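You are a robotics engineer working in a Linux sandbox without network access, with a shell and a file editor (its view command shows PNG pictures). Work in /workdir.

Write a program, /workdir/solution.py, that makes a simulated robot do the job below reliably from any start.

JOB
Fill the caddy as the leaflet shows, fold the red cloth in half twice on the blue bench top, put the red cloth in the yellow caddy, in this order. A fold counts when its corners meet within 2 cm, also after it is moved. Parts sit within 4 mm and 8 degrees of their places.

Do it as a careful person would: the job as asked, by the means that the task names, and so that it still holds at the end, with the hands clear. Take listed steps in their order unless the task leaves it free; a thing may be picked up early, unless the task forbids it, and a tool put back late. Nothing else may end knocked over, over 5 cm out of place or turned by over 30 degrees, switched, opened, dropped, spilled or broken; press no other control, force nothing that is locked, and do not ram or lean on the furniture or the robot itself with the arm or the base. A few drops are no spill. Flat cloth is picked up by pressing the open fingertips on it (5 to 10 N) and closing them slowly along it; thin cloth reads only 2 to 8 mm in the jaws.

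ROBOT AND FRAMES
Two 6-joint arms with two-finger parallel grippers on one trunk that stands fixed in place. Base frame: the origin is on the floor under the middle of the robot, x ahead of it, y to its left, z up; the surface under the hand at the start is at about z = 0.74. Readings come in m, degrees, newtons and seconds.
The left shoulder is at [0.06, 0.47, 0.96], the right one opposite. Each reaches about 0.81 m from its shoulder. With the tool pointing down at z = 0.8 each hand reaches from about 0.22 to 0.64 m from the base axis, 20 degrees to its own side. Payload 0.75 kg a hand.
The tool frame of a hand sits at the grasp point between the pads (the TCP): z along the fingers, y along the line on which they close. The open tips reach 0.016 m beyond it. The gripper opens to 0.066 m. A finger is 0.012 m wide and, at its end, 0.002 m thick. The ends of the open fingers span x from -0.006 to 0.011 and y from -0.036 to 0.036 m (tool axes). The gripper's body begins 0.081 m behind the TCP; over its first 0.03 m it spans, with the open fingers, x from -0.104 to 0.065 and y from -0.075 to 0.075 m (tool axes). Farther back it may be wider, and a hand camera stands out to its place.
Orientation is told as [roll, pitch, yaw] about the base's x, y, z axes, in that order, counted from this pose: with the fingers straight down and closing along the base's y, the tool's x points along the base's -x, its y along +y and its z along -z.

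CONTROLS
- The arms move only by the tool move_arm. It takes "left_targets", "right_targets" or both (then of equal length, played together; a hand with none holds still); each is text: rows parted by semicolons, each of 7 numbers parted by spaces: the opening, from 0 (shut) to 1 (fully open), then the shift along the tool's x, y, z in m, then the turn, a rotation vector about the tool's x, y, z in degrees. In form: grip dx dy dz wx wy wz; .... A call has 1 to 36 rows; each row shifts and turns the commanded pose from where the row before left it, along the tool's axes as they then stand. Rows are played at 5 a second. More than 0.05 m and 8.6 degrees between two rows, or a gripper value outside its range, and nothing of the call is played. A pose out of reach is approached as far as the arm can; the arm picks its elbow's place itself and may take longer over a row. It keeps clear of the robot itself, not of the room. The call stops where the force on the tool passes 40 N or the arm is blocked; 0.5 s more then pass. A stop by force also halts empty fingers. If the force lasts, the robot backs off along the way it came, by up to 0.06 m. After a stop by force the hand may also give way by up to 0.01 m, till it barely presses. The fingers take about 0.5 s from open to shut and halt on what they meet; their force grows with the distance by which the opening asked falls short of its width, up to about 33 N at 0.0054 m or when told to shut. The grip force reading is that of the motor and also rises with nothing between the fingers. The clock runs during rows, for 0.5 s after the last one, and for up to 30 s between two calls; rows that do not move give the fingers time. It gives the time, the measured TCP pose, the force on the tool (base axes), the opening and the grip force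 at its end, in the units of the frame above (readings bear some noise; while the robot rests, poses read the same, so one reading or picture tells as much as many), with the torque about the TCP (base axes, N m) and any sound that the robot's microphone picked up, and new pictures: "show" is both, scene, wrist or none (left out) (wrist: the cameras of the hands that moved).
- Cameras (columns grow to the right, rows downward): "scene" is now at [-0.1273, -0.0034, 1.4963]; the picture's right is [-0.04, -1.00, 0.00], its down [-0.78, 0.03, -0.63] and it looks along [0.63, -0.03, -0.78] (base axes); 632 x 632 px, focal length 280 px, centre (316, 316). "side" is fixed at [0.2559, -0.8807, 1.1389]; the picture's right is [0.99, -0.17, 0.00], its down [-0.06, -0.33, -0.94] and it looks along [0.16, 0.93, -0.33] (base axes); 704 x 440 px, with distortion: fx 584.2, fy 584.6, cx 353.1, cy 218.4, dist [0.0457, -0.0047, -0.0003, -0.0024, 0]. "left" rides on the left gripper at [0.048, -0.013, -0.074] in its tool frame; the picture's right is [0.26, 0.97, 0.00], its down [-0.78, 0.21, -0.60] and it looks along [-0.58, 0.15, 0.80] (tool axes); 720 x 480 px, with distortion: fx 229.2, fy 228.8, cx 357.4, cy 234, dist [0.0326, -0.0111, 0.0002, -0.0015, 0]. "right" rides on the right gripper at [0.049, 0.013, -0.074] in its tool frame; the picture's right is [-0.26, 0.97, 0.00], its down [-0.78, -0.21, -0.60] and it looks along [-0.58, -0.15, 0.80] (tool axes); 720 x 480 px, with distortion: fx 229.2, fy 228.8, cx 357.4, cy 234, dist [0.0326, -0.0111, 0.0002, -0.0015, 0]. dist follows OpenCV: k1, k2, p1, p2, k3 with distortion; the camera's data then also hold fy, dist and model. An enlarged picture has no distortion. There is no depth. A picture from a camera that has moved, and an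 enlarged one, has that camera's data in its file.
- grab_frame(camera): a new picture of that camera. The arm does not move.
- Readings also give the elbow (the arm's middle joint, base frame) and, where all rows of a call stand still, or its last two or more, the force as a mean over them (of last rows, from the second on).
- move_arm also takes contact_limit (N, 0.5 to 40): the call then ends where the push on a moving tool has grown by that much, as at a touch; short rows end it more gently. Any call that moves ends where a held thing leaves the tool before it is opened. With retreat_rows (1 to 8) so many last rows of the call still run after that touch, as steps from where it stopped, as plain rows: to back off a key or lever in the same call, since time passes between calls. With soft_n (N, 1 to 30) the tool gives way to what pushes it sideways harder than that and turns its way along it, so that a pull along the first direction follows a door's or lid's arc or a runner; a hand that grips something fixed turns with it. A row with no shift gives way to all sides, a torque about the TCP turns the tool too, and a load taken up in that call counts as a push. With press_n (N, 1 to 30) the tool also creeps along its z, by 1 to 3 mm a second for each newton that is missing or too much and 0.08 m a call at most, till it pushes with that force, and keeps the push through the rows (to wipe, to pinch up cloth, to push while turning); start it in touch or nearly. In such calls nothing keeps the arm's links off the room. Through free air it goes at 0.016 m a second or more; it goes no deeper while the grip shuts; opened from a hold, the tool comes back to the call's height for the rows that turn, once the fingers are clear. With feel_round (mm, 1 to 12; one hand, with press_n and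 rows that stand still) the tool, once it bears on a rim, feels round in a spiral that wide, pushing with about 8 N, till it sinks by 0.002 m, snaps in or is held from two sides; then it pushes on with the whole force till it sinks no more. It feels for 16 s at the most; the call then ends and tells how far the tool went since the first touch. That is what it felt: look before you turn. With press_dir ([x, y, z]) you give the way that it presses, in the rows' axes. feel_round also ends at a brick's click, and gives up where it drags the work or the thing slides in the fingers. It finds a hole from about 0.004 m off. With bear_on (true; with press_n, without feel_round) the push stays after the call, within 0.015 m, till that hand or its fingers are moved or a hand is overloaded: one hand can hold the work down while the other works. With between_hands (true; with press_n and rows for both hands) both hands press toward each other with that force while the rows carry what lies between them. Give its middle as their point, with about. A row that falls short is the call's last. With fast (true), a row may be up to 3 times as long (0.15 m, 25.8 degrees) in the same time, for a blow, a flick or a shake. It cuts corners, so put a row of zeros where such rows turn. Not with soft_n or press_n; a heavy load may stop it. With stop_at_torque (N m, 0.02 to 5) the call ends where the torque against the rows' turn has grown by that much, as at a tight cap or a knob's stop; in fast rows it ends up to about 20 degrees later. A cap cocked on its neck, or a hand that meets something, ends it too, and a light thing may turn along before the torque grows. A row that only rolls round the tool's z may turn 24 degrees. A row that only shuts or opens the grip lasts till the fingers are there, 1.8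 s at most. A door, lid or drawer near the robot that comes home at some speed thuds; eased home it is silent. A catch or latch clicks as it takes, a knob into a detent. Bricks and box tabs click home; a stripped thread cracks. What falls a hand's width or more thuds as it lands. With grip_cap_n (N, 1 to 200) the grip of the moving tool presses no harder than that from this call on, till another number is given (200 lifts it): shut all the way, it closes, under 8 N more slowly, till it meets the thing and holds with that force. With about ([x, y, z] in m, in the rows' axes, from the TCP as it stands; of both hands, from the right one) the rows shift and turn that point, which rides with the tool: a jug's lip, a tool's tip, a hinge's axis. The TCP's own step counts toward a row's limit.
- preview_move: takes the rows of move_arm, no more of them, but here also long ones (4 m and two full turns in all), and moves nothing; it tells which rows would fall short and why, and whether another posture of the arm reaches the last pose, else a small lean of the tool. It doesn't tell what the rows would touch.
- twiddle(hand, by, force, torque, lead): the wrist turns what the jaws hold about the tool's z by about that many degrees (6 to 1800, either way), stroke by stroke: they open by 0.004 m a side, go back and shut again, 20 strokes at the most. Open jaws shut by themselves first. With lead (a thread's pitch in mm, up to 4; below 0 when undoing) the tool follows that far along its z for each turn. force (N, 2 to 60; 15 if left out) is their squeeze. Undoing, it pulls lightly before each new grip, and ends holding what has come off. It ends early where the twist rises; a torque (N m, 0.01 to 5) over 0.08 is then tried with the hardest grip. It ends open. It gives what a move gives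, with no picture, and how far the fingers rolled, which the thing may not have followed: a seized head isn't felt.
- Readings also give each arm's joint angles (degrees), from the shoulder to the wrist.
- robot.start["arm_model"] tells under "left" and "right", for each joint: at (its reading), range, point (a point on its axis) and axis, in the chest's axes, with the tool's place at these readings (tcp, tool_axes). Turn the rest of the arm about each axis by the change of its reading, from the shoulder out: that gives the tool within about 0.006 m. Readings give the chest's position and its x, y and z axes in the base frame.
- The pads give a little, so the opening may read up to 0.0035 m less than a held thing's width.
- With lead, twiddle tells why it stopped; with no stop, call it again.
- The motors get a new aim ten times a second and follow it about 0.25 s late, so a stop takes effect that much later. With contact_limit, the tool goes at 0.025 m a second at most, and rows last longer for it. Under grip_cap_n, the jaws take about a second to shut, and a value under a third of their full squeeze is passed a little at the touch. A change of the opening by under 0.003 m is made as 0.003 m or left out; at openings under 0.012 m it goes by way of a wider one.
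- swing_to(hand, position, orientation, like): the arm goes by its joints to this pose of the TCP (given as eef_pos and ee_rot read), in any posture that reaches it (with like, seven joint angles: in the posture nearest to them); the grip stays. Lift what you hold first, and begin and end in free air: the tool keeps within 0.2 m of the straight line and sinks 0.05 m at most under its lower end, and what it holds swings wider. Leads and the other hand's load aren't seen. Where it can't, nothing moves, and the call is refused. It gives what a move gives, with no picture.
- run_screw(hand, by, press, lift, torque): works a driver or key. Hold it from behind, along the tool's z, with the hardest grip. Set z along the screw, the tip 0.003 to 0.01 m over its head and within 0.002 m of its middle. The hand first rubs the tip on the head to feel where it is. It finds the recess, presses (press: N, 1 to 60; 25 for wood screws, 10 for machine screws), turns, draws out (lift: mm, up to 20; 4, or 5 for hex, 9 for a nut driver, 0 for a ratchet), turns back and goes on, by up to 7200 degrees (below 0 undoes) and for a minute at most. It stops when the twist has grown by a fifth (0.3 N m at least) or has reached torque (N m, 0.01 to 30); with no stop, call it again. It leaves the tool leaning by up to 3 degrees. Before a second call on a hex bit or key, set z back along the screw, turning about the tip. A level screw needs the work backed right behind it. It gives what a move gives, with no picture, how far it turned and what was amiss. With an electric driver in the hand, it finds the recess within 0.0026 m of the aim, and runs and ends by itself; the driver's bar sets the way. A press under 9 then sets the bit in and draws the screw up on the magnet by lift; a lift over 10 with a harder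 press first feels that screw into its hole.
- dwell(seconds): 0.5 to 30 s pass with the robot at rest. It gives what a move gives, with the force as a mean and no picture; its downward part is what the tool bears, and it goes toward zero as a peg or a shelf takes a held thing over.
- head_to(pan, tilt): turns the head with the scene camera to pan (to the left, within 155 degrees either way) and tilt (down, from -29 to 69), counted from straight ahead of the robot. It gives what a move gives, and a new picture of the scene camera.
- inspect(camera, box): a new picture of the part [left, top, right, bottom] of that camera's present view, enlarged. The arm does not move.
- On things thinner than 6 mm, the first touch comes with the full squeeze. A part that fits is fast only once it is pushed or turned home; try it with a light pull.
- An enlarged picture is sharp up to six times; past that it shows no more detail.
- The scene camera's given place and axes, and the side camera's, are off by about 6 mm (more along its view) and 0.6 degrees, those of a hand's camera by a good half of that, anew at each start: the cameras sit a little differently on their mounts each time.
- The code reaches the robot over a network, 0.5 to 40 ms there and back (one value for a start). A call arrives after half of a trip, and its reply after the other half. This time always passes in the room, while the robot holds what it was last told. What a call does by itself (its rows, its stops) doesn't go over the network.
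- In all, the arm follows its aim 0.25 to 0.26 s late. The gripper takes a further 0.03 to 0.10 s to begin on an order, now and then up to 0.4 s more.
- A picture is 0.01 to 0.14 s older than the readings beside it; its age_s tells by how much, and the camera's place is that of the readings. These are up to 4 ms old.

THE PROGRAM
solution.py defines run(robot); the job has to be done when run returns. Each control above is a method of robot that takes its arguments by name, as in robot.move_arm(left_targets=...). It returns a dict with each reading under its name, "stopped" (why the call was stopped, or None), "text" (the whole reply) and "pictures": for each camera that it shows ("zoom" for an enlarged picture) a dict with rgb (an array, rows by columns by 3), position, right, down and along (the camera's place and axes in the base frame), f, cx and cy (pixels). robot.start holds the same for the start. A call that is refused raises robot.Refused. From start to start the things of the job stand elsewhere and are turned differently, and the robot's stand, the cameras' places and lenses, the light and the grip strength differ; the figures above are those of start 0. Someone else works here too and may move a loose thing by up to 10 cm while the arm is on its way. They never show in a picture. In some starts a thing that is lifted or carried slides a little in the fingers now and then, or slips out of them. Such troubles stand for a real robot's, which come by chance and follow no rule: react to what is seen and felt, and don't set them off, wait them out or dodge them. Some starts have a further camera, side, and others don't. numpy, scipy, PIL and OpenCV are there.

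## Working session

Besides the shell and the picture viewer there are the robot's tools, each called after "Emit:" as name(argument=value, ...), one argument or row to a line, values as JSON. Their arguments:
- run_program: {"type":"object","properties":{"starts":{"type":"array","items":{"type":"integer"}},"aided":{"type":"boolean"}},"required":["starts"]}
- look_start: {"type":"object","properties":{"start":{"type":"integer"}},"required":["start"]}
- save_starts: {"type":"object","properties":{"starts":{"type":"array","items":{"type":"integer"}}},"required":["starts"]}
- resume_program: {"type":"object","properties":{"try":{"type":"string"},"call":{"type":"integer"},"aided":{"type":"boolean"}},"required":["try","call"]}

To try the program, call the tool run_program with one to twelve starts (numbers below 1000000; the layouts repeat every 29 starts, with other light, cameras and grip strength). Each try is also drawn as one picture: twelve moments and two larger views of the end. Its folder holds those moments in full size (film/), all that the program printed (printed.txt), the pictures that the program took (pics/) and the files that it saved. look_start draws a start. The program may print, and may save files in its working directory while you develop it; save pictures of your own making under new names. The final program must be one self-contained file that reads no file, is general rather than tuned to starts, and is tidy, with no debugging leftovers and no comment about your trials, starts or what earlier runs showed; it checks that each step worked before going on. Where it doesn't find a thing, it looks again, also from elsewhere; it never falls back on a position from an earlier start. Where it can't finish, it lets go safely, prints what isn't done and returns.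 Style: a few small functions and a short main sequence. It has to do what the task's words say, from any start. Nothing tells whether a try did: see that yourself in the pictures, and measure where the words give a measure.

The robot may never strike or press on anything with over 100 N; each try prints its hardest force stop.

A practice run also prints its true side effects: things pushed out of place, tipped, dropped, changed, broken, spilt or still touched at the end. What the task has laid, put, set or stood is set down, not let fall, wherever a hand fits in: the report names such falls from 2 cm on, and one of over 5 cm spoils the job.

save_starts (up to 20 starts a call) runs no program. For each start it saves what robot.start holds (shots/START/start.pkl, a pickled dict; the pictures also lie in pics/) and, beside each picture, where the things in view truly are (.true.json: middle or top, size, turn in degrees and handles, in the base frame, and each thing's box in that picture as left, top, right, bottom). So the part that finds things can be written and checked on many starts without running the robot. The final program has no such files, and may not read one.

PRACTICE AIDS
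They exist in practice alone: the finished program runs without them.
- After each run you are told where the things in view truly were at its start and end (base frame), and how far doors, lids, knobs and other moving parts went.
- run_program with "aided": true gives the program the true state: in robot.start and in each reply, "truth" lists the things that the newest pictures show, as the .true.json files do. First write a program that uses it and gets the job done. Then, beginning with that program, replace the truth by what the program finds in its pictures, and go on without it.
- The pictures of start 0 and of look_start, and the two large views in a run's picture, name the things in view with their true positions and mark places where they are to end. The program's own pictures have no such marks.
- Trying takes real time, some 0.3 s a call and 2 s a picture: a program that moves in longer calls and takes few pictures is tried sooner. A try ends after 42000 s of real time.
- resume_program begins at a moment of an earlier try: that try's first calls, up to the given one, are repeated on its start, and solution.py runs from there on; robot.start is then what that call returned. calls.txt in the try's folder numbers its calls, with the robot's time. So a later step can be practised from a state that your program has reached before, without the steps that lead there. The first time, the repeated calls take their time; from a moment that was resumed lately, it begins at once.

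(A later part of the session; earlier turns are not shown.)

```bash
cd /workdir && cat src/c_arm.py | grep -v '#DEV'
```

```text
# ---------------------------------------------------------------- the arms

JOINTS = [0, 1, 3, 4, 5, 6]
STRETCH = 0.588                     # the wrist's greatest working distance from the shoulder
STIFFNESS = np.array([43, 150, 130, 10, 37, 10])   # of the joints, N m per radian
WRIST = 0.2                         # from the wrist to the TCP


class Arm:
    """One arm. It learns how the true hand differs from the readings and makes up for friction."""

    def __init__(self, cell, side):
        self.cell, self.side = cell, side
        model, chest = cell.reply["arm_model"][side], np.array(cell.reply["chest position"])
        self.pivots = np.array(model["point"])[JOINTS] + chest
        self.axes = unit(np.array(model["axis"])[JOINTS])
        self.zero = rad(model["at"])[JOINTS]
        self.limits = rad(model["range"])[JOINTS]
        self.rest = frame(Rotation.from_matrix(np.transpose(model["tool_axes"])).as_matrix(), model["tcp"] + chest)
        self.shoulder = self.pivots[1]
        self.aim = self.read()
        self.mount = inv(self.aim) @ cell.lenses[side].told
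        # Errors: six joint offsets, the camera's mount, and the arm's place in the scene camera's frame.
        self.errors = np.zeros(16)
        self.doubt = np.diag(np.square([0.01, 0.012, 0.02, 0.04, 0.03, 0.04, *MOUNT_SPREAD, 0.011, 0.011, 0.002, 0.01]))
        self.leaning = np.zeros(6)  # the way each joint moved last
        self.stopped = False
        self.grip = 1.0
        self.held = None            # the pose of a held part in the tool's frame

    def reading(self, name):
        return self.cell.reply[f"{self.side}_{name}"]

    def read(self):
        axes = Rotation.from_euler("xyz", self.reading("ee_rot"), degrees=True).as_matrix()
        return frame(axes @ DOWN, self.reading("eef_pos"))

    def chain(self, angles):
        """The tool's pose at these joint angles, and its Jacobian."""
        pose, pivots, axes = np.eye(4), [], []
        for pivot, axis, spin in zip(self.pivots, self.axes, turn(self.axes * (angles - self.zero)[:, None])):
            pivots.append(apply(pose, pivot))
            axes.append(pose[:3, :3] @ axis)
            pose = pose @ frame(spin, pivot - spin @ pivot)
        pose = pose @ self.rest
        return pose, np.c_[np.cross(axes, pose[:3, 3] - pivots), axes].T

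    def solve(self, goal, angles):
        """Joint angles near the given ones that reach the goal, or come within a centimetre of it."""
        for damping in np.repeat([1e-6, 1e-3], 30):
            pose, jacobian = self.chain(angles)
            miss = gap(pose, goal)
            if norm(miss) < 2e-5:
                return angles
            step = np.linalg.solve(jacobian.T @ jacobian + damping * np.eye(6), jacobian.T @ miss)
            angles = angles + step * min(1, 0.3 / norm(step))
        if norm(miss) > 0.01:
            raise Trouble(f"the {self.side} hand can't reach {goal[:3, 3].round(2)}")
        return angles

    def angles(self):
        return self.solve(self.read(), rad(self.reading("joint angles"))[JOINTS])

    def stand(self, errors):
        return frame(turn(UP * errors[15]), errors[12:15] + self.shoulder) @ frame(origin=-self.shoulder)

    def hand(self, angles=None, errors=None):
        """The true pose of the tool."""
        errors = self.errors if errors is None else errors
        return self.stand(errors) @ self.chain((self.angles() if angles is None else angles) + errors[:6])[0]

    def tip(self):
        return (self.hand() @ TIP)[:3, 3]

    def eye(self, angles=None, errors=None):
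        """The true pose of the hand's camera."""
        return self.hand(angles, errors) @ self.mount @ nudge((self.errors if errors is None else errors)[6:12])

    def motors(self, goal, near):
        """The joint readings at which the tool truly is at the goal."""
        return self.solve(inv(self.stand(self.errors)) @ goal, near + self.errors[:6]) - self.errors[:6]

    def learn(self, mismatch, noise):
        """Update the errors so that a measurement's mismatch shrinks (a Kalman step)."""
        miss, slope = slopes(mismatch, self.errors)
        gain = self.doubt @ slope.T @ inv(slope @ self.doubt @ slope.T + noise)
        self.errors = self.errors - gain @ miss
        self.doubt = self.doubt - gain @ slope @ self.doubt + np.diag([1e-6] * 6 + [0] * 10)

    def learn_eye(self, eye, information):
        angles = self.angles()
        self.learn(lambda errors: twist(inv(eye) @ self.eye(angles, errors)),
                   inv(information + np.eye(6)) + np.diag(np.repeat([0.0008, 0.0025], 3) ** 2))

    def lag(self, angles, leaning):
        """How far the joints rest from their aims, by weight and by friction."""
        lever = norm(self.chain(angles)[0][:2, 3] - self.shoulder[:2]) - 0.05 * abs(np.sin(angles[[1, 2, 4]].sum()))
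        sag = np.array([0, 2.8 * lever, 0.35, 0, 0, 0])
        return rad(sag - leaning * np.array([0.13, 0.15 + 1.8 * lever, 0.55, 0.2, 0.3, 0.25]))

    def bearing(self, point):
        return heading(point - self.shoulder)

    def stretch(self, pose):
        return norm(pose[:3, 3] - WRIST * pose[:3, 2] - self.shoulder)

    def reaches(self, pose):
        return self.stretch(pose) <= STRETCH

    def bend(self, pose):
        """The sine of the angle by which the tool points below the forearm; near 0 the wrist would spin."""
        wrist = pose[:3, 3] - WRIST * pose[:3, 2] - self.shoulder
        slope = np.arcsin(wrist[2] / norm(wrist)) - np.arccos(min(norm(wrist) / 0.6, 1))
        return unit(wrist[:2]) @ pose[:2, 2] * np.sin(slope) - pose[2, 2] * np.cos(slope)

    def least_tilt(self, point):
        """The least lean from straight down with which the tool reaches a point (inf: it can't)."""
        return next((tilt for tilt in rad(np.arange(0, 71, 2))
                     if self.reaches(tool_pose(point, self.bearing(point), tilt))), np.inf)

    def raised(self, pose, height):
        """A pose lifted by some height, and drawn toward the shoulder as far as the arm needs."""
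        pose = shifted(pose, UP * height)
        while not self.reaches(pose):
            pose = shifted(pose, -0.005 * along(self.bearing(pose[:3, 3])))
        return pose

    def eased(self, pose):
        """A pose leaned about its fingertips as far as the arm needs to reach it."""
        axis = unit(np.cross(pose[:3, 2], pose[:3, 3] - self.shoulder))
        for angle in rad(np.arange(70)):
            if self.reaches(leaned(pose, axis * angle)):
                return leaned(pose, axis * angle)
        raise Trouble(f"the {self.side} hand can't reach {pose[:3, 3].round(2)}")

    def aims(self, path):
        """The poses to command so that the tool truly follows a path."""
        angles = self.angles()
        bias = 0 if self.stopped else angles - self.solve(self.aim, angles) - self.lag(angles, self.leaning)
        aims = []
        for pose in path:
            ahead = self.motors(pose, angles)
            self.leaning = np.where(np.abs(ahead - angles) > rad(0.04), np.sign(ahead - angles), self.leaning)
            angles = ahead
            aims.append(self.chain(angles - self.lag(angles, self.leaning) - bias)[0])
        return aims

    def move(self, *goals, **options):
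        return self.cell.move({self: goals}, **options)

    def settle(self, goal, within=0.002, tries=4):
        for _ in range(tries):
            if norm(gap(self.hand(), goal) * np.repeat([1, 0.1], 3)) < within:
                break
            self.move(goal)

    def jaws(self, *openings, **options):
        """Work the fingers, one row for each opening, while the tool stays."""
        return self.cell.play({self: [(self.aim, opening) for opening in openings]}, **options)

    def loaded(self, aim, force):
        """The aim with which the soft joints push by a further force."""
        angles = self.solve(aim, self.angles())
        return self.chain(angles + force @ self.chain(angles)[1][:3] / STIFFNESS)[0]

    def press(self, pose, newtons, way=-UP):
        """Bear on the bench with the fingertips of a pose, learning where it is. Gives the aim without the push."""
        for _ in range(5):
            self.settle(shifted(pose, -way * 0.012), 0.003)
            with contextlib.suppress(Halt):     # a stop by force is a touch too
                self.move(pose, step=0.004)
                light = self.aim
                self.cell.play({self: [(self.loaded(light, way * newtons * share), self.grip) for share in (0.4, 0.7, 1, 1)]})
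            angles, miss = self.angles(), (self.hand() - pose) @ TIP
            self.learn(lambda errors: way @ ((self.hand(angles, errors) - pose) @ TIP)[:3, 3:], [[0.001 ** 2]])
            if self.stopped:
                continue
            if abs(way @ miss[:3, 3]) < 0.0025:
                return light
            self.cell.play({self: [(light, self.grip)]})
        raise Trouble(f"the {self.side} hand doesn't find the bench")

    def creep(self, point, shift):
        """Shift a point of the tool by a few millimetres, without reversing the shoulder or elbow.
        Gives the shift that is due."""
        angles = self.angles()
        pose, jacobian = self.chain(angles + self.errors[:6])
        lever = jacobian[:3] + np.cross(jacobian[3:].T, pose[:3, :3] @ point).T
        step = np.linalg.solve(jacobian, [0, 0, shift[2], 0, 0, 0])
        onward = np.where(np.isin(range(6), (1, 2)) & (step * self.leaning < 0), 0, step)
        if 0.4 * shift[2] ** 2 < lever[2] @ onward * shift[2] < 2 * shift[2] ** 2:
            step = onward
        sideways = lever[:2, [0, 4]]
        step[[0, 4]] += np.linalg.solve(sideways.T @ sideways + 0.005 * np.eye(2), sideways.T @ (shift - lever @ step)[:2])
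        before, self.leaning = self.leaning, np.where(np.abs(step) > rad(0.03), np.sign(step), self.leaning)
        slack = 0.8 * (self.lag(angles, before) - self.lag(angles, self.leaning))
        self.cell.play({self: [(self.chain(self.solve(self.aim, angles) + step + slack)[0], self.grip)]})
        return lever @ step

    def posture(self, goal):
        """The joint readings for a pose, with the elbow up and all joints within their ranges."""
        side = 1 if self.side == "left" else -1
        bearing = self.bearing(goal[:3, 3])
        spin = (bearing - heading(goal[:3, 1]) + 1.5 * np.pi) % (2 * np.pi) - np.pi
        angles = self.motors(goal, np.array([-side * bearing, 0.4, 1.3, 0, 1.2, -side * spin]))
        if np.any(np.abs(angles - self.limits.mean(1)) > np.diff(self.limits)[:, 0] / 2 - rad(4)):
            raise Trouble(f"the {self.side} arm has no posture for {goal[:3, 3].round(2)}")
        return angles

    def manages(self, pose):
        """Whether the arm holds a pose with ease, its wrist well bent."""
        try:
            return 0.2 < self.stretch(pose) <= STRETCH and self.posture(pose)[4] > rad(18)
        except Trouble:
            return False

    def swing(self, goal):
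        """Go through free air to a pose, by the joints; this also tells the arm's aim anew."""
        angles = self.posture(goal)
        self.leaning = np.sign(angles - self.angles())
        aim = self.chain(angles - self.lag(angles, self.leaning))[0]
        euler = Rotation.from_matrix(aim[:3, :3] @ DOWN).as_euler("xyz", degrees=True)
        try:
            self.cell.call("swing_to", hand=self.side, position=aim[:3, 3].tolist(), orientation=euler.tolist(),
                           like=np.insert(np.degrees(angles), 2, 0).tolist())
            self.aim, self.stopped = aim, False
        except self.cell.robot.Refused:
            self.carry(goal)

    def carry(self, goal):
        """Go gently to a pose by the joints, never below the lower end."""
        start, end = self.angles(), self.posture(goal)
        count = int(np.abs(end - start).max() / rad(5)) + 2
        path = [self.hand(angles) for angles in np.linspace(start, end, count)]
        low = min(path[0][2, 3], goal[2, 3])
        self.move(*(shifted(pose, UP * max(0, low - pose[2, 3])) for pose in path[1:]))

    def park(self):
        side = 1 if self.side == "left" else -1
        aside = tool_pose((0.27, 0.62 * side, 1.08), rad(35 * side))
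        if norm(gap(self.hand(), aside)[:3]) > 0.05:
            self.swing(aside)

    def look(self, points=None):
        """A picture of the hand's camera, enlarged on the points if any are given."""
        view = self.cell.picture(self.side, self.eye(), points)
        view.pose = self.eye()
        return view

    def sight_fingers(self):
        """Learn how the camera sits, from the open fingers in its picture. Tells whether they were seen clearly."""
        x, information, met = fit_fingers(self.look(), self.mount)
        if met.mean() > 0.7:
            self.learn(lambda errors: errors[6:12] - x, inv(information + np.eye(6)) + np.diag(np.square(MOUNT_SPREAD / 6)))
        return met.mean() > 0.7

    def sight(self, fit, least, within, points=None):
        """Measure the camera's pose on the caddy; learn from it if enough edges are met and the pose is near enough."""
        view = self.look(points)
        eye, information, met = fit(view, self.cell.caddy)
        if met.sum() >= least and norm(gap(view.pose, eye)[:3]) < within:
            self.learn_eye(eye, information)


def short_rows(rows):
    """Each arm's list of (pose, opening), with long steps cut into those that a call allows."""
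    short, aims = {arm: [] for arm in rows}, [arm.aim for arm in rows]
    for row in zip(*rows.values()):
        steps = [gap(aim, pose) for aim, (pose, _) in zip(aims, row)]
        parts = 1 + int(max(max(norm(step[:3]) / 0.049, norm(step[3:]) / rad(8.4)) for step in steps))
        for arm, aim, (pose, opening) in zip(rows, aims, row):
            short[arm] += [(blend(aim, pose, (i + 1) / parts), opening) for i in range(parts)]
        aims = [pose for pose, _ in row]
    return short


def row_text(aim, rows):
    steps = [twist(inv(a) @ b) * np.repeat([1, 180 / np.pi], 3) for a, b in itertools.pairwise([aim, *(pose for pose, _ in rows)])]
    return ";".join(" ".join(f"{value:.5f}" for value in [opening, *step]) for step, (_, opening) in zip(steps, rows))


class Cell:
    """The robot and what it knows of the bench."""

    def __init__(self, robot):
        self.robot, self.reply = robot, robot.start
        self.lenses = {name: View(picture) for name, picture in robot.start["pictures"].items()}
        self.left, self.right = self.arms = [Arm(self, side) for side in ("left", "right")]
        self.scene_error = np.eye(4)
        self.caddy = None           # its pose
        self.home = None            # its pose before it is slid about

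    def call(self, control, **arguments):
        reply = getattr(self.robot, control)(**arguments)
        if "left_eef_pos" in reply:
            self.reply = reply
        return reply

    def picture(self, camera, pose, points):
        if points is None:
            return View(self.call("grab_frame", camera=camera)["pictures"][camera])
        self.lenses[camera].pose = pose
        return View(self.call("inspect", camera=camera, box=self.lenses[camera].box(points))["pictures"]["zoom"])

    def scene(self, points=None):
        """A picture of the scene camera, enlarged on the points if any are given."""
        view = self.picture("scene", self.scene_error @ self.lenses["scene"].told, points)
        view.pose = self.scene_error @ view.told
        return view

    def clear(self):
        """Take the empty hands out of the scene camera's view."""
        for arm in self.arms:
            if arm.grip > 0:
                arm.park()

    def turn_head(self, pan):
        """Turn the scene camera, which keeps the error of its mount. Gives its picture."""
        before, view = self.lenses["scene"].told, View(self.call("head_to", pan=pan, tilt=50)["pictures"]["scene"])
        self.scene_error = view.told @ inv(before) @ self.scene_error @ before @ inv(view.told)
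        self.lenses["scene"], view.pose = view, self.scene_error @ view.told
        return view

    def play(self, rows, **options):
        """Command each arm's list of (pose, opening). Cloth that gathers in the fingers can end a call
        as if it had left them; then the rest is played anew."""
        for _ in range(20):
            rows = short_rows(rows)
            count = min(36, *map(len, rows.values()))
            reply = self.call("move_arm", **options,
                              **{f"{arm.side}_targets": row_text(arm.aim, rows[arm][:count]) for arm in rows})
            stop = reply["stopped"]
            if any(float(miss) > 0.005 for miss in re.findall(r"short by ([\d.]+) m", reply["text"])):
                stop = "a hand has fallen short of its aim"
            for arm in rows:
                aim, arm.grip = rows[arm][count - 1]
                arm.aim, arm.stopped = arm.read() if stop else aim, bool(stop)
            if stop and ("left the tool" not in stop or any(arm.held is not None for arm in rows)):
                raise Halt(stop)
            done = min(int(re.search(r"\d+", stop)[0]), count) - 1 if stop else count
            rows = {arm: todo[done:] for arm, todo in rows.items()}
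            if not all(rows.values()):
                return
        raise Trouble("the cloth keeps slipping")

    def move(self, goals, step=0.035, **options):
        """Take arms together along straight lines through their lists of true poses."""
        paths, starts = {arm: [] for arm in goals}, [arm.hand() for arm in goals]
        for ends in zip(*goals.values()):
            steps = [gap(a, b) for a, b in zip(starts, ends)]
            parts = 1 + int(max(max(norm(s[:3]) / step, norm(s[3:]) / rad(7)) for s in steps))
            for arm, a, b in zip(goals, starts, ends):
                paths[arm] += [blend(a, b, (i + 1) / parts) for i in range(parts)]
            starts = ends
        return self.play({arm: [(aim, arm.grip) for aim in arm.aims(path)] for arm, path in paths.items()}, **options)


def caddy_corners(caddy, margin=0.0):
    return apply(caddy, list(itertools.product((-0.13 - margin, 0.13 + margin), (-0.124 - margin, 0.124 + margin), (0, RIM))))


def survey(cell):
    """Find the caddy. The first time, the scene camera is levelled on it."""
    cell.clear()
    for pan in (0, -20, 20):
        with contextlib.suppress(Trouble):
            view = cell.scene(caddy_corners(spot_caddy(cell.turn_head(pan)), 0.05))
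            seen = find_caddy(view)
            if cell.caddy is None:
                cell.caddy = on_bench(seen[:3, 3], heading(seen[:, 0]))
                cell.scene_error = cell.caddy @ inv(seen) @ cell.scene_error
            else:
                cell.caddy = on_bench(view.on_plane(view.pixel(seen[:3, 3]), BENCH), heading(seen[:, 0]))
            return
    raise Trouble("the caddy isn't seen")


def calibrate(arm):
    """Look at the fingers, and at the caddy from several postures, to learn the arm's errors."""
    middle, mount_known = arm.cell.caddy[:3, 3], False
    bearing, distance = arm.bearing(middle), min(norm((middle - arm.shoulder)[:2]), 0.68)
    arm.jaws(1)
    for height, back, swerve, spin, margin in ((0.28, 0.1, 0, 0, 0.08), (0.2, 0.06, 0.12, -50, 0.05),
                                               (0.2, 0.06, -0.12, 50, 0.04), (0.24, 0.2, 0, 0, 0.04)):
        point = on_bench(arm.shoulder + along(bearing + swerve) * (distance - back))[:3, 3] + UP * height
        tilt = max(min(np.arctan2(norm((middle - point)[:2]), height) - rad(25), rad(36)), arm.least_tilt(point))
        arm.swing(arm.eased(tool_pose(point, heading(middle - point), tilt) @ frame(turn(UP * rad(spin)))))
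        mount_known = mount_known or arm.sight_fingers()
        arm.sight(search_caddy, 140, 0.06, caddy_corners(arm.cell.caddy, margin))
    arm.park()


def recalibrate(arm):
    """The same after work elsewhere on the bench."""
    arm.doubt[range(12, 15), range(12, 15)] += 0.008 ** 2
    calibrate(arm)
```

```bash
cd /workdir && cat src/e_haul.py | grep -v '#DEV'; cat src/n2.py; cat src/x_resume.py; cat rq.py; ls runs | tail -15
```

```text
# ---------------------------------------------------------------- sliding the caddy

BERTHS = [on_bench(point) for point in ((0.385, -0.125), (0.37, -0.13), (0.35, -0.135))]   # the left hand reaches the bay there
PIVOT = frame(origin=(0.06, 0, 0))  # the filled caddy turns most readily about this point
WALL_GRIPS = np.array([             # in the caddy's frame; none leans over the parts
    tip_pose((x, y, 0.013 + 0.008 * np.sin(tilt)), yaw, tilt)
    for xs, ys, yaws, tilts in [([-0.128], (-0.08, 0, 0.06), (90, -90), (0, 15, 30)),
                                ((-0.085, -0.04), (-0.122, 0.122), [0], (0, 15, 30)),
                                ([-0.04], (-0.122, 0.122), [180], [0]), ([-0.08], (-0.122, 0.122), [180], (0, 15))]
    for x, y, yaw, tilt in itertools.product(xs, ys, rad(yaws), rad(tilts))])


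def find_clutter(cell):
    """Points of the bench that something other than the filled caddy covers."""
    view = overview(cell)
    covered = np.float32(colours(view) != "bench")
    own = [caddy_corners(cell.caddy, 0.008), *(corners_round(part, seat(cell.caddy, part), 0.005) for part in PARTS)]
    for points in own:
        view.blank(covered, points)
    points = np.array(list(itertools.product(np.arange(0.18, 0.76, 0.01), np.arange(-0.8, 0.3, 0.01), [BENCH])))
    return points[sample(cv2.blur(covered, (5, 5)), view.pixel(points)[None])[0] > 0.6]


def swept(route, clutter):
    """How many points of the clutter the caddy meets in these poses."""
    return (np.abs(apply_each(inv(route), clutter[None])[0, ..., :2]) < 0.145).all(-1).any(0).sum()


def routes(start, goal):
    """Ways for the caddy, as poses a short step apart: its pivot goes by a third place, and it turns on the way."""
    (first, last), yaw = ((pose @ PIVOT)[:2, 3] for pose in (start, goal)), heading(start[:, 0])
    spin = heading((inv(start) @ goal)[:, 0])
    right, left = sorted((first[1], last[1]))
    places = [first, last, *itertools.product((0.38, 0.42, 0.46, 0.5), (right - 0.04, (right + left) / 2, left + 0.1))]
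    spins = [spin] if abs(spin) < rad(140) else [spin, spin - 2 * np.pi * np.sign(spin)]
    for spin, via, share in itertools.product(spins, places, (0, 0.5, 1)):
        stops, steps = np.array([[*first, yaw], [*via, yaw + spin * share], [*last, yaw + spin]]), []
        for a, b in itertools.pairwise(stops):
            steps += list(np.linspace(a, b, int(np.ceil(norm((b - a) / [0.02, 0.02, rad(7)]))), endpoint=False))
        yield np.array([on_bench(step, step[2]) @ inv(PIVOT) for step in steps + [stops[-1]]])


def grip_costs(arm, route):
    """For each step of a route and each wall grip: how hard it wrings the fingers; inf where the arm can't follow."""
    hands = route[:, None] @ WALL_GRIPS
    points, wrists = hands[..., :3, 3], hands[..., :3, 3] - WRIST * hands[..., :3, 2]
    stretch, outward = norm(wrists - arm.shoulder, axis=-1), unit((wrists - arm.shoulder)[..., :2])
    lean, spin = ((hands[..., :2, 2] * outward).sum(-1), np.cross(hands[..., :3, 1], UP)[..., :2])
    fine = ((0.22 + 0.5 * lean < stretch) & (stretch < 0.575) & ((spin * outward).sum(-1) > np.cos(rad(150)))
            & (np.minimum(points, (points + wrists) / 2)[..., 0] > 0.29))
    weights = apply_each(route, np.array([[[0.04, 0, 0]]]))[0, :, 0]
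    shifts, turns = np.diff(weights, axis=0), np.diff(np.unwrap([heading(pose[:, 0]) for pose in route]))
    lengths = np.hypot(norm(shifts, axis=1), 0.1 * turns)[:, None]
    torques = 0.1 ** 2 * turns[:, None] + np.cross(weights[1:, None] - points[1:], shifts[:, None])[..., 2]
    return np.where(fine[1:] & fine[:-1], lengths * (1 + np.abs(lean[1:]) + (torques / lengths / 0.08) ** 4), np.inf)


def plan_haul(cell, route, clutter):
    """The cost of a route with its best grips, the first of these with its arm, and the part of the route that it serves."""
    grips = list(itertools.product((cell.right, cell.left), WALL_GRIPS))
    totals, lasts = np.zeros(len(grips)), np.zeros(len(grips), int)
    for costs in np.c_[grip_costs(cell.right, route), 1.5 * grip_costs(cell.left, route)][::-1]:
        change = totals > totals.min() + 0.5
        totals, lasts = costs + np.where(change, totals.min() + 0.5, totals), np.where(change, 1, lasts + 1)
    return totals.min() + 0.05 * swept(route, clutter), *grips[totals.argmin()], route[:lasts[totals.argmin()] + 1]


def haul(cell, goals, within):
    """Slide the caddy by its wall to the clearest of some poses, till its corners are about that near their places."""
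    clutter = find_clutter(cell)
    goal = min(goals, key=lambda goal: swept(goal[None], clutter))
    for slack in np.linspace(0, 0.014, 8):
        if norm(gap(cell.caddy, goal) * np.repeat([1, 0.11], 3)) < within + slack:
            return
        cost, arm, grip, route = min((plan_haul(cell, route, clutter) for route in routes(cell.caddy, goal)),
                                     key=lambda plan: plan[0])
        if cost == np.inf:
            break
        try:
            slide_by_wall(arm, route @ grip)
            leave_wall(arm)
        except Trouble as trouble:
            print(f"{trouble}; trying again")
            leave_wall(arm)
            recalibrate(arm)
    raise Trouble("the caddy doesn't slide to its place")


def slide_by_wall(arm, hands):
    """Pinch the caddy's wall with the first of these poses and go slowly through the others, bearing some weight.
    The caddy lags in its turn, which wrings the fingers apart; the hand makes up for that at the end."""
    arm.swing(arm.raised(hands[0], 0.16))
    arm.jaws(0.3)
    arm.doubt[[12, 13], [12, 13]] += 0.003 ** 2
    arm.sight(fit_caddy, 40, 0.012)
    arm.move(arm.raised(hands[0], 0.04))
    arm.settle(arm.raised(hands[0], 0.025), 0.003)
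    arm.move(hands[0], step=0.008)
    arm.jaws(0.22, 0.16, 0.1, 0, 0, grip_cap_n=200)
    wall = arm.reading("finger_gap")
    if not 0.002 < wall < 0.009:
        raise Trouble("the fingers missed the caddy's wall")
    arm.move(*(shifted(blend(a, b, share), UP * 0.004) for a, b in itertools.pairwise(hands) for share in (1 / 3, 2 / 3, 1)))
    lag = np.sign(gap(arm.hand(), hands[-1])[5]) * min((arm.reading("finger_gap") - wall) / 0.014, rad(15))
    if abs(lag) > rad(3):
        arm.move(*(arm.eased(leaned(shifted(hands[-1], UP * 0.004), UP * lag * share)) for share in np.linspace(0.2, 1, 5)))


def leave_wall(arm):
    """Let go of the caddy, and see where it is now."""
    arm.jaws(0.2, 0.3)
    arm.move(arm.raised(arm.hand(), 0.04), arm.raised(arm.hand(), 0.15), step=0.02)
    survey(arm.cell)


@guarded
def run(robot):
    cell,k=begin(robot); cell.caddy=shifted(cell.caddy,-EY*.3); depth=see_cloth(cell).depth
    V.update([dict(drift=.2),dict(drift=-.2),dict(tz=.1),dict(tz=-.1)][KS.index(k)%4]); print('VAR',V)
    first_fold(cell,depth); see_cloth(cell)
KS=[s%29 for s in (252,289,299,302,304,305,306,311,312,313,259,314)]
_run=run
def run(robot):
    if robot.start['time_s']<1: return _run(robot)
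    cell,kw=again(robot)
    for a in cell.arms: a.grip=1
    V.update(kw.get('V',{}))
    try: exec(kw['do'])
    except Exception:
        import traceback; print(traceback.format_exc()[-600:])
# rq.py 'do' run:save[:V] ... : write the queue and tell the calls to resume from
import sys,os,glob
jobs=[]
for spec in sys.argv[2:]:
    name,save,*v=spec.split(':',2)
    t=[float(l.split()[2]) for l in open(f'runs/{name}/log.txt') if l.startswith(f'SAVE {save} ')][0]
    c=[l.split()[0] for l in open(f'runs/{name}/calls.txt') if l[0].isdigit() and 'swing_to' in l and abs(float(l.split()[1])-t)<.11]
    print(name,'call',c[-1]); jobs.append((name,dict(file=save,do=sys.argv[1],V=eval('dict(%s)'%''.join(v)))))
open('queue.txt','w').write(repr(jobs))
for f in glob.glob('q/*'): os.remove(f)
157_start358
157_start359
157_start360
158_start361
158_start362
158_start363
158_start364
158_start365
158_start366
158_start367
158_start368
158_start369
158_start370
158_start371
158_start372
```

```bash
cd /workdir && cat runs/158_start361/printed.txt | cut -c1-400 | head -30; ls runs/158_start361 runs/158_start361/film | head -40; ls runs/158_start361/pics/*.png | wc -l; cat mont.py; cat t113.py
```

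```text
Stopped, because not in its hole: thermometer. Not done: fill the caddy, fold the cloth, put the cloth in the caddy, check it all.
runs/158_start361:
calls.txt
film
film.png
pics
printed.txt
solution.py

runs/158_start361/film:
00_0s.png
01_25s.png
02_50s.png
03_73s.png
04_95s.png
05_121s.png
06_152s.png
07_189s.png
08_234s.png
09_289s.png
10_358s.png
11_425s.png
152
# mont.py RUNDIR from to [cols] : montage of the zoom pictures
import sys,glob,cv2,numpy as np,os
d,a,b=sys.argv[1],int(sys.argv[2]),int(sys.argv[3]); cols=int(sys.argv[4]) if len(sys.argv)>4 else 4
fs=[f for f in sorted(glob.glob(f'runs/{d}/pics/*.png')) if a<=int(os.path.basename(f).split('_')[0])<=b and 'scene' not in f]
W=1600//cols; ims=[]
for f in fs:
    im=cv2.imread(f); s=W/max(im.shape[:2]); im=cv2.resize(im,None,fx=s,fy=s,interpolation=cv2.INTER_AREA)
    o=np.zeros((W,W,3),np.uint8); o[:im.shape[0],:im.shape[1]]=im[:W,:W]; cv2.putText(o,os.path.basename(f)[:-4],(4,18),0,.6,(0,255,0),2); ims.append(o)
while len(ims)%cols: ims.append(np.zeros((W,W,3),np.uint8))
cv2.imwrite(sys.argv[5] if len(sys.argv)>5 else 'mont.png',np.vstack([np.hstack(ims[i:i+cols]) for i in range(0,len(ims),cols)]))
import glob,json,cv2,numpy as np,sys
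exec(open('sol_158.py').read())
def load(f):
    p=json.load(open(f[:-4]+'.json')); p['rgb']=cv2.imread(f)[...,::-1]; return View(p)
for d in sorted(glob.glob('runs/15[3478]_start*')):
    for f in sorted(glob.glob(d+'/pics/*_scene.png')):
        v=load(f)
        if v.pose[1,2]>.15: break
    else: continue
    xs=np.arange(.12,.3,.001); out=[]
    for y in (-.1,.1,.3,.5):
        b=sample(v.rgb.max(2),v.pixel(np.c_[xs,0*xs+y,0*xs+BENCH][None]))[0]; out.append(int(1e3*xs[np.argmax(b>120)]))
    c=Cloth(v); print(d[-3:],out,(c.corners[:,0]*1e3).astype(int),end=' | ')
```

```bash
cd /workdir && cat src/x_dev.py | cut -c1-220 | head -90; cat t99.py
```

```text
import pickle
np.set_printoptions(precision=3,suppress=True,linewidth=170)
TRUTH={}
import builtins
_log=open('log.txt','w')
def print(*a): builtins.print(*a,file=_log,flush=True)
_call=Cell.call
def _note(r):
    for t in r.get('truth') or []: TRUTH[t['name']+('T' if 'top' in t else '')]=t
def _spy(self,control,**a):
    r=_call(self,control,**a); _note(r)
    if r.get('stopped'): print('STOP',r['time_s'],r['stopped'][:90],[(r[s+'_eef_pos'],r[s+'_force']) for s in ('left','right') if s+' hand' in r['stopped']])
    extra=[l for l in r['text'].split('\n') if not l.startswith(('left_','right_','time_s','chest','head pan','truth','left joints','right joints','stopped','stops so')) and l.strip()]
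    if extra and control in ('move_arm','swing_to'): print('TEXT',r.get('time_s'),' | '.join(extra)[:260])
    return r
Cell.call=_spy
U=np.repeat([1e3,57.3],3)
LAYS=np.array([[0.455, -0.2, 0.384, 0.258], [0.51, -0.227, 0.398, 0.266], [0.509, -0.284, 0.399, 0.239], [0.534, -0.249, 0.385, 0.236], [0.44, -0.045, 0.404, 0.432], [0.511, -0.257, 0.401, 0.272], [0.56, -0.494, 0.455, 0
def layout():
    return int(np.argmin(norm(LAYS-[*TRUTH['yellow caddy']['centre'][:2],*TRUTH['red cloth']['centre'][:2]],axis=1)))
def say(arm,tag='',goal=None):
    H=arm.hand()
    print(tag,arm.side[0],'t',arm.cell.reply['time_s'],H[:3,3],'' if goal is None else (gap(goal,H)*U).round(1),'F',arm.reading('force'),'gap',arm.reading('finger_gap'),arm.reading('gripper_force'))
def to_scene(cell):
    t=TRUTH['yellow caddy']; return cell.caddy@inv(frame(turn(UP*rad(t['yaw'])),(*t['centre'][:2],BENCH)))
def cloth_old(cell,tag='',pic=True):
    if not hasattr(cell,'cbox'):
        m=np.array(TRUTH['red cloth']['centre']); cell.cbox=m+np.array([[-.2,.25,0],[.2,-.25,0],[.2,.25,.12],[-.2,-.25,0]])
    if pic: cell.scene(cell.cbox)
    t=TRUTH['red cloth']; c=apply(cell.G,t['own_corners'])
    print(tag,'cloth',(c-[0,0,.74]).__mul__(1000).round().astype(int).tolist(),t['top_z'],t.get('lies_open')); return c

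def guarded(f):
    def run(robot):
        try: f(robot)
        except Exception:
            import traceback; print(traceback.format_exc()[-700:])
    return run
N={'purple':'purple capped bottle','blue':'blue capped bottle','green':'green capped bottle','red':'red capped bottle','spirit':'small spirit bottle','thermometer':'thermometer case','marker':'black labelling marker'}
D=[]
def keep(tag,v,arm,part,**more):
    D.append(dict(tag=tag,k=part.name,rgb=cv2.imencode('.png',v.rgb.astype(np.uint8))[1],pose=v.pose,focal=v.focal,centre=v.centre,dist=v.dist,hand=arm.hand(),truth=dict(TRUTH.get(N[part.name],{})),caddy=arm.cell.caddy,*
    pickle.dump(D[-1],open('d.pkl','ab'))
def err(cell,part,pose):
    t=TRUTH.get(N[part.name])
    if not t: return ''
    return ((apply(pose,UP*part.height/2)-apply(cell.G,t['centre']))*1e3).round(1),round((np.degrees(heading(pose[:,0])-heading(cell.G[:,0]))-t['yaw']+90+180)%360-180),t['tilt']
def again(robot):
    """pop the next queued experiment and rebuild the cell of its try"""
    import os,types
    jobs=eval(open('/workdir/queue.txt').read())
    here=np.array(robot.start['left_joint angles']); t=robot.start['time_s']
    for i,(name,kw) in enumerate(jobs):
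        if not any(abs(float(l.split()[1])-t)<.11 and 'swing_to' in l for l in open(f'/workdir/runs/{name}/calls.txt') if l[0].isdigit()): continue
        try: os.close(os.open(f'/workdir/q/{i}',os.O_CREAT|os.O_EXCL)); break
        except FileExistsError: pass
    print('JOB',i,name,kw)
    s=pickle.load(open(f"/workdir/runs/{kw.pop('state',name)}/{kw.pop('file','state')}.pkl","rb"))
    first=s.get('start') or pickle.load(open(f"/workdir/shots/{name.split('start')[1]}/start.pkl",'rb'))
    cell=Cell(types.SimpleNamespace(start=first)); cell.robot,cell.reply,cell.first,cell.more=robot,robot.start,first,s.get('more',{}); _note(first)
    cell.home=cell.more.get('home'); cell.caddy,cell.G,cell.scene_error=s['caddy'],s['G'],s['se']
    for a,e in zip(cell.arms,s['errors']): a.errors,a.doubt,a.aim,a.leaning=e; a.grip=.45
    cell.lenses['scene']=View(cell.call('head_to',pan=s.get('pan',0),tilt=50)['pictures']['scene'])
    return cell,kw
import glob,re,collections
n=collections.Counter()
for r in range(100,156):
  for d in sorted(glob.glob(f'runs/{r}_*')):
    try: L=open(d+'/log.txt').read().split('\n')
    except: continue
    part=None
    for i,l in enumerate(L):
        if l.startswith('SAVE fill'): break
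        if l.startswith('loc '): part=l.split()[1]; loc=l
        if l.startswith('plan '): plan=l
        if l.startswith('take '): take=l
        if l.startswith('shut ') and part: shut=l; n[part,float(re.search(r'\[ ?([\d.]+)',loc)[1])>.57]+=1
        if part and l.startswith('STOP') and 'left the tool' in l:
            print(d[5:].replace('start',''),part,re.search(r'row \d+|$',l)[0],'lift' if L[i-1].startswith('shut') else L[i-1][:8],re.search(r'\[.*?\]',loc)[0],plan.split('] ')[1],take.split(' ',3)[3][:22],shut.split('gap')[1])
print(n)
```

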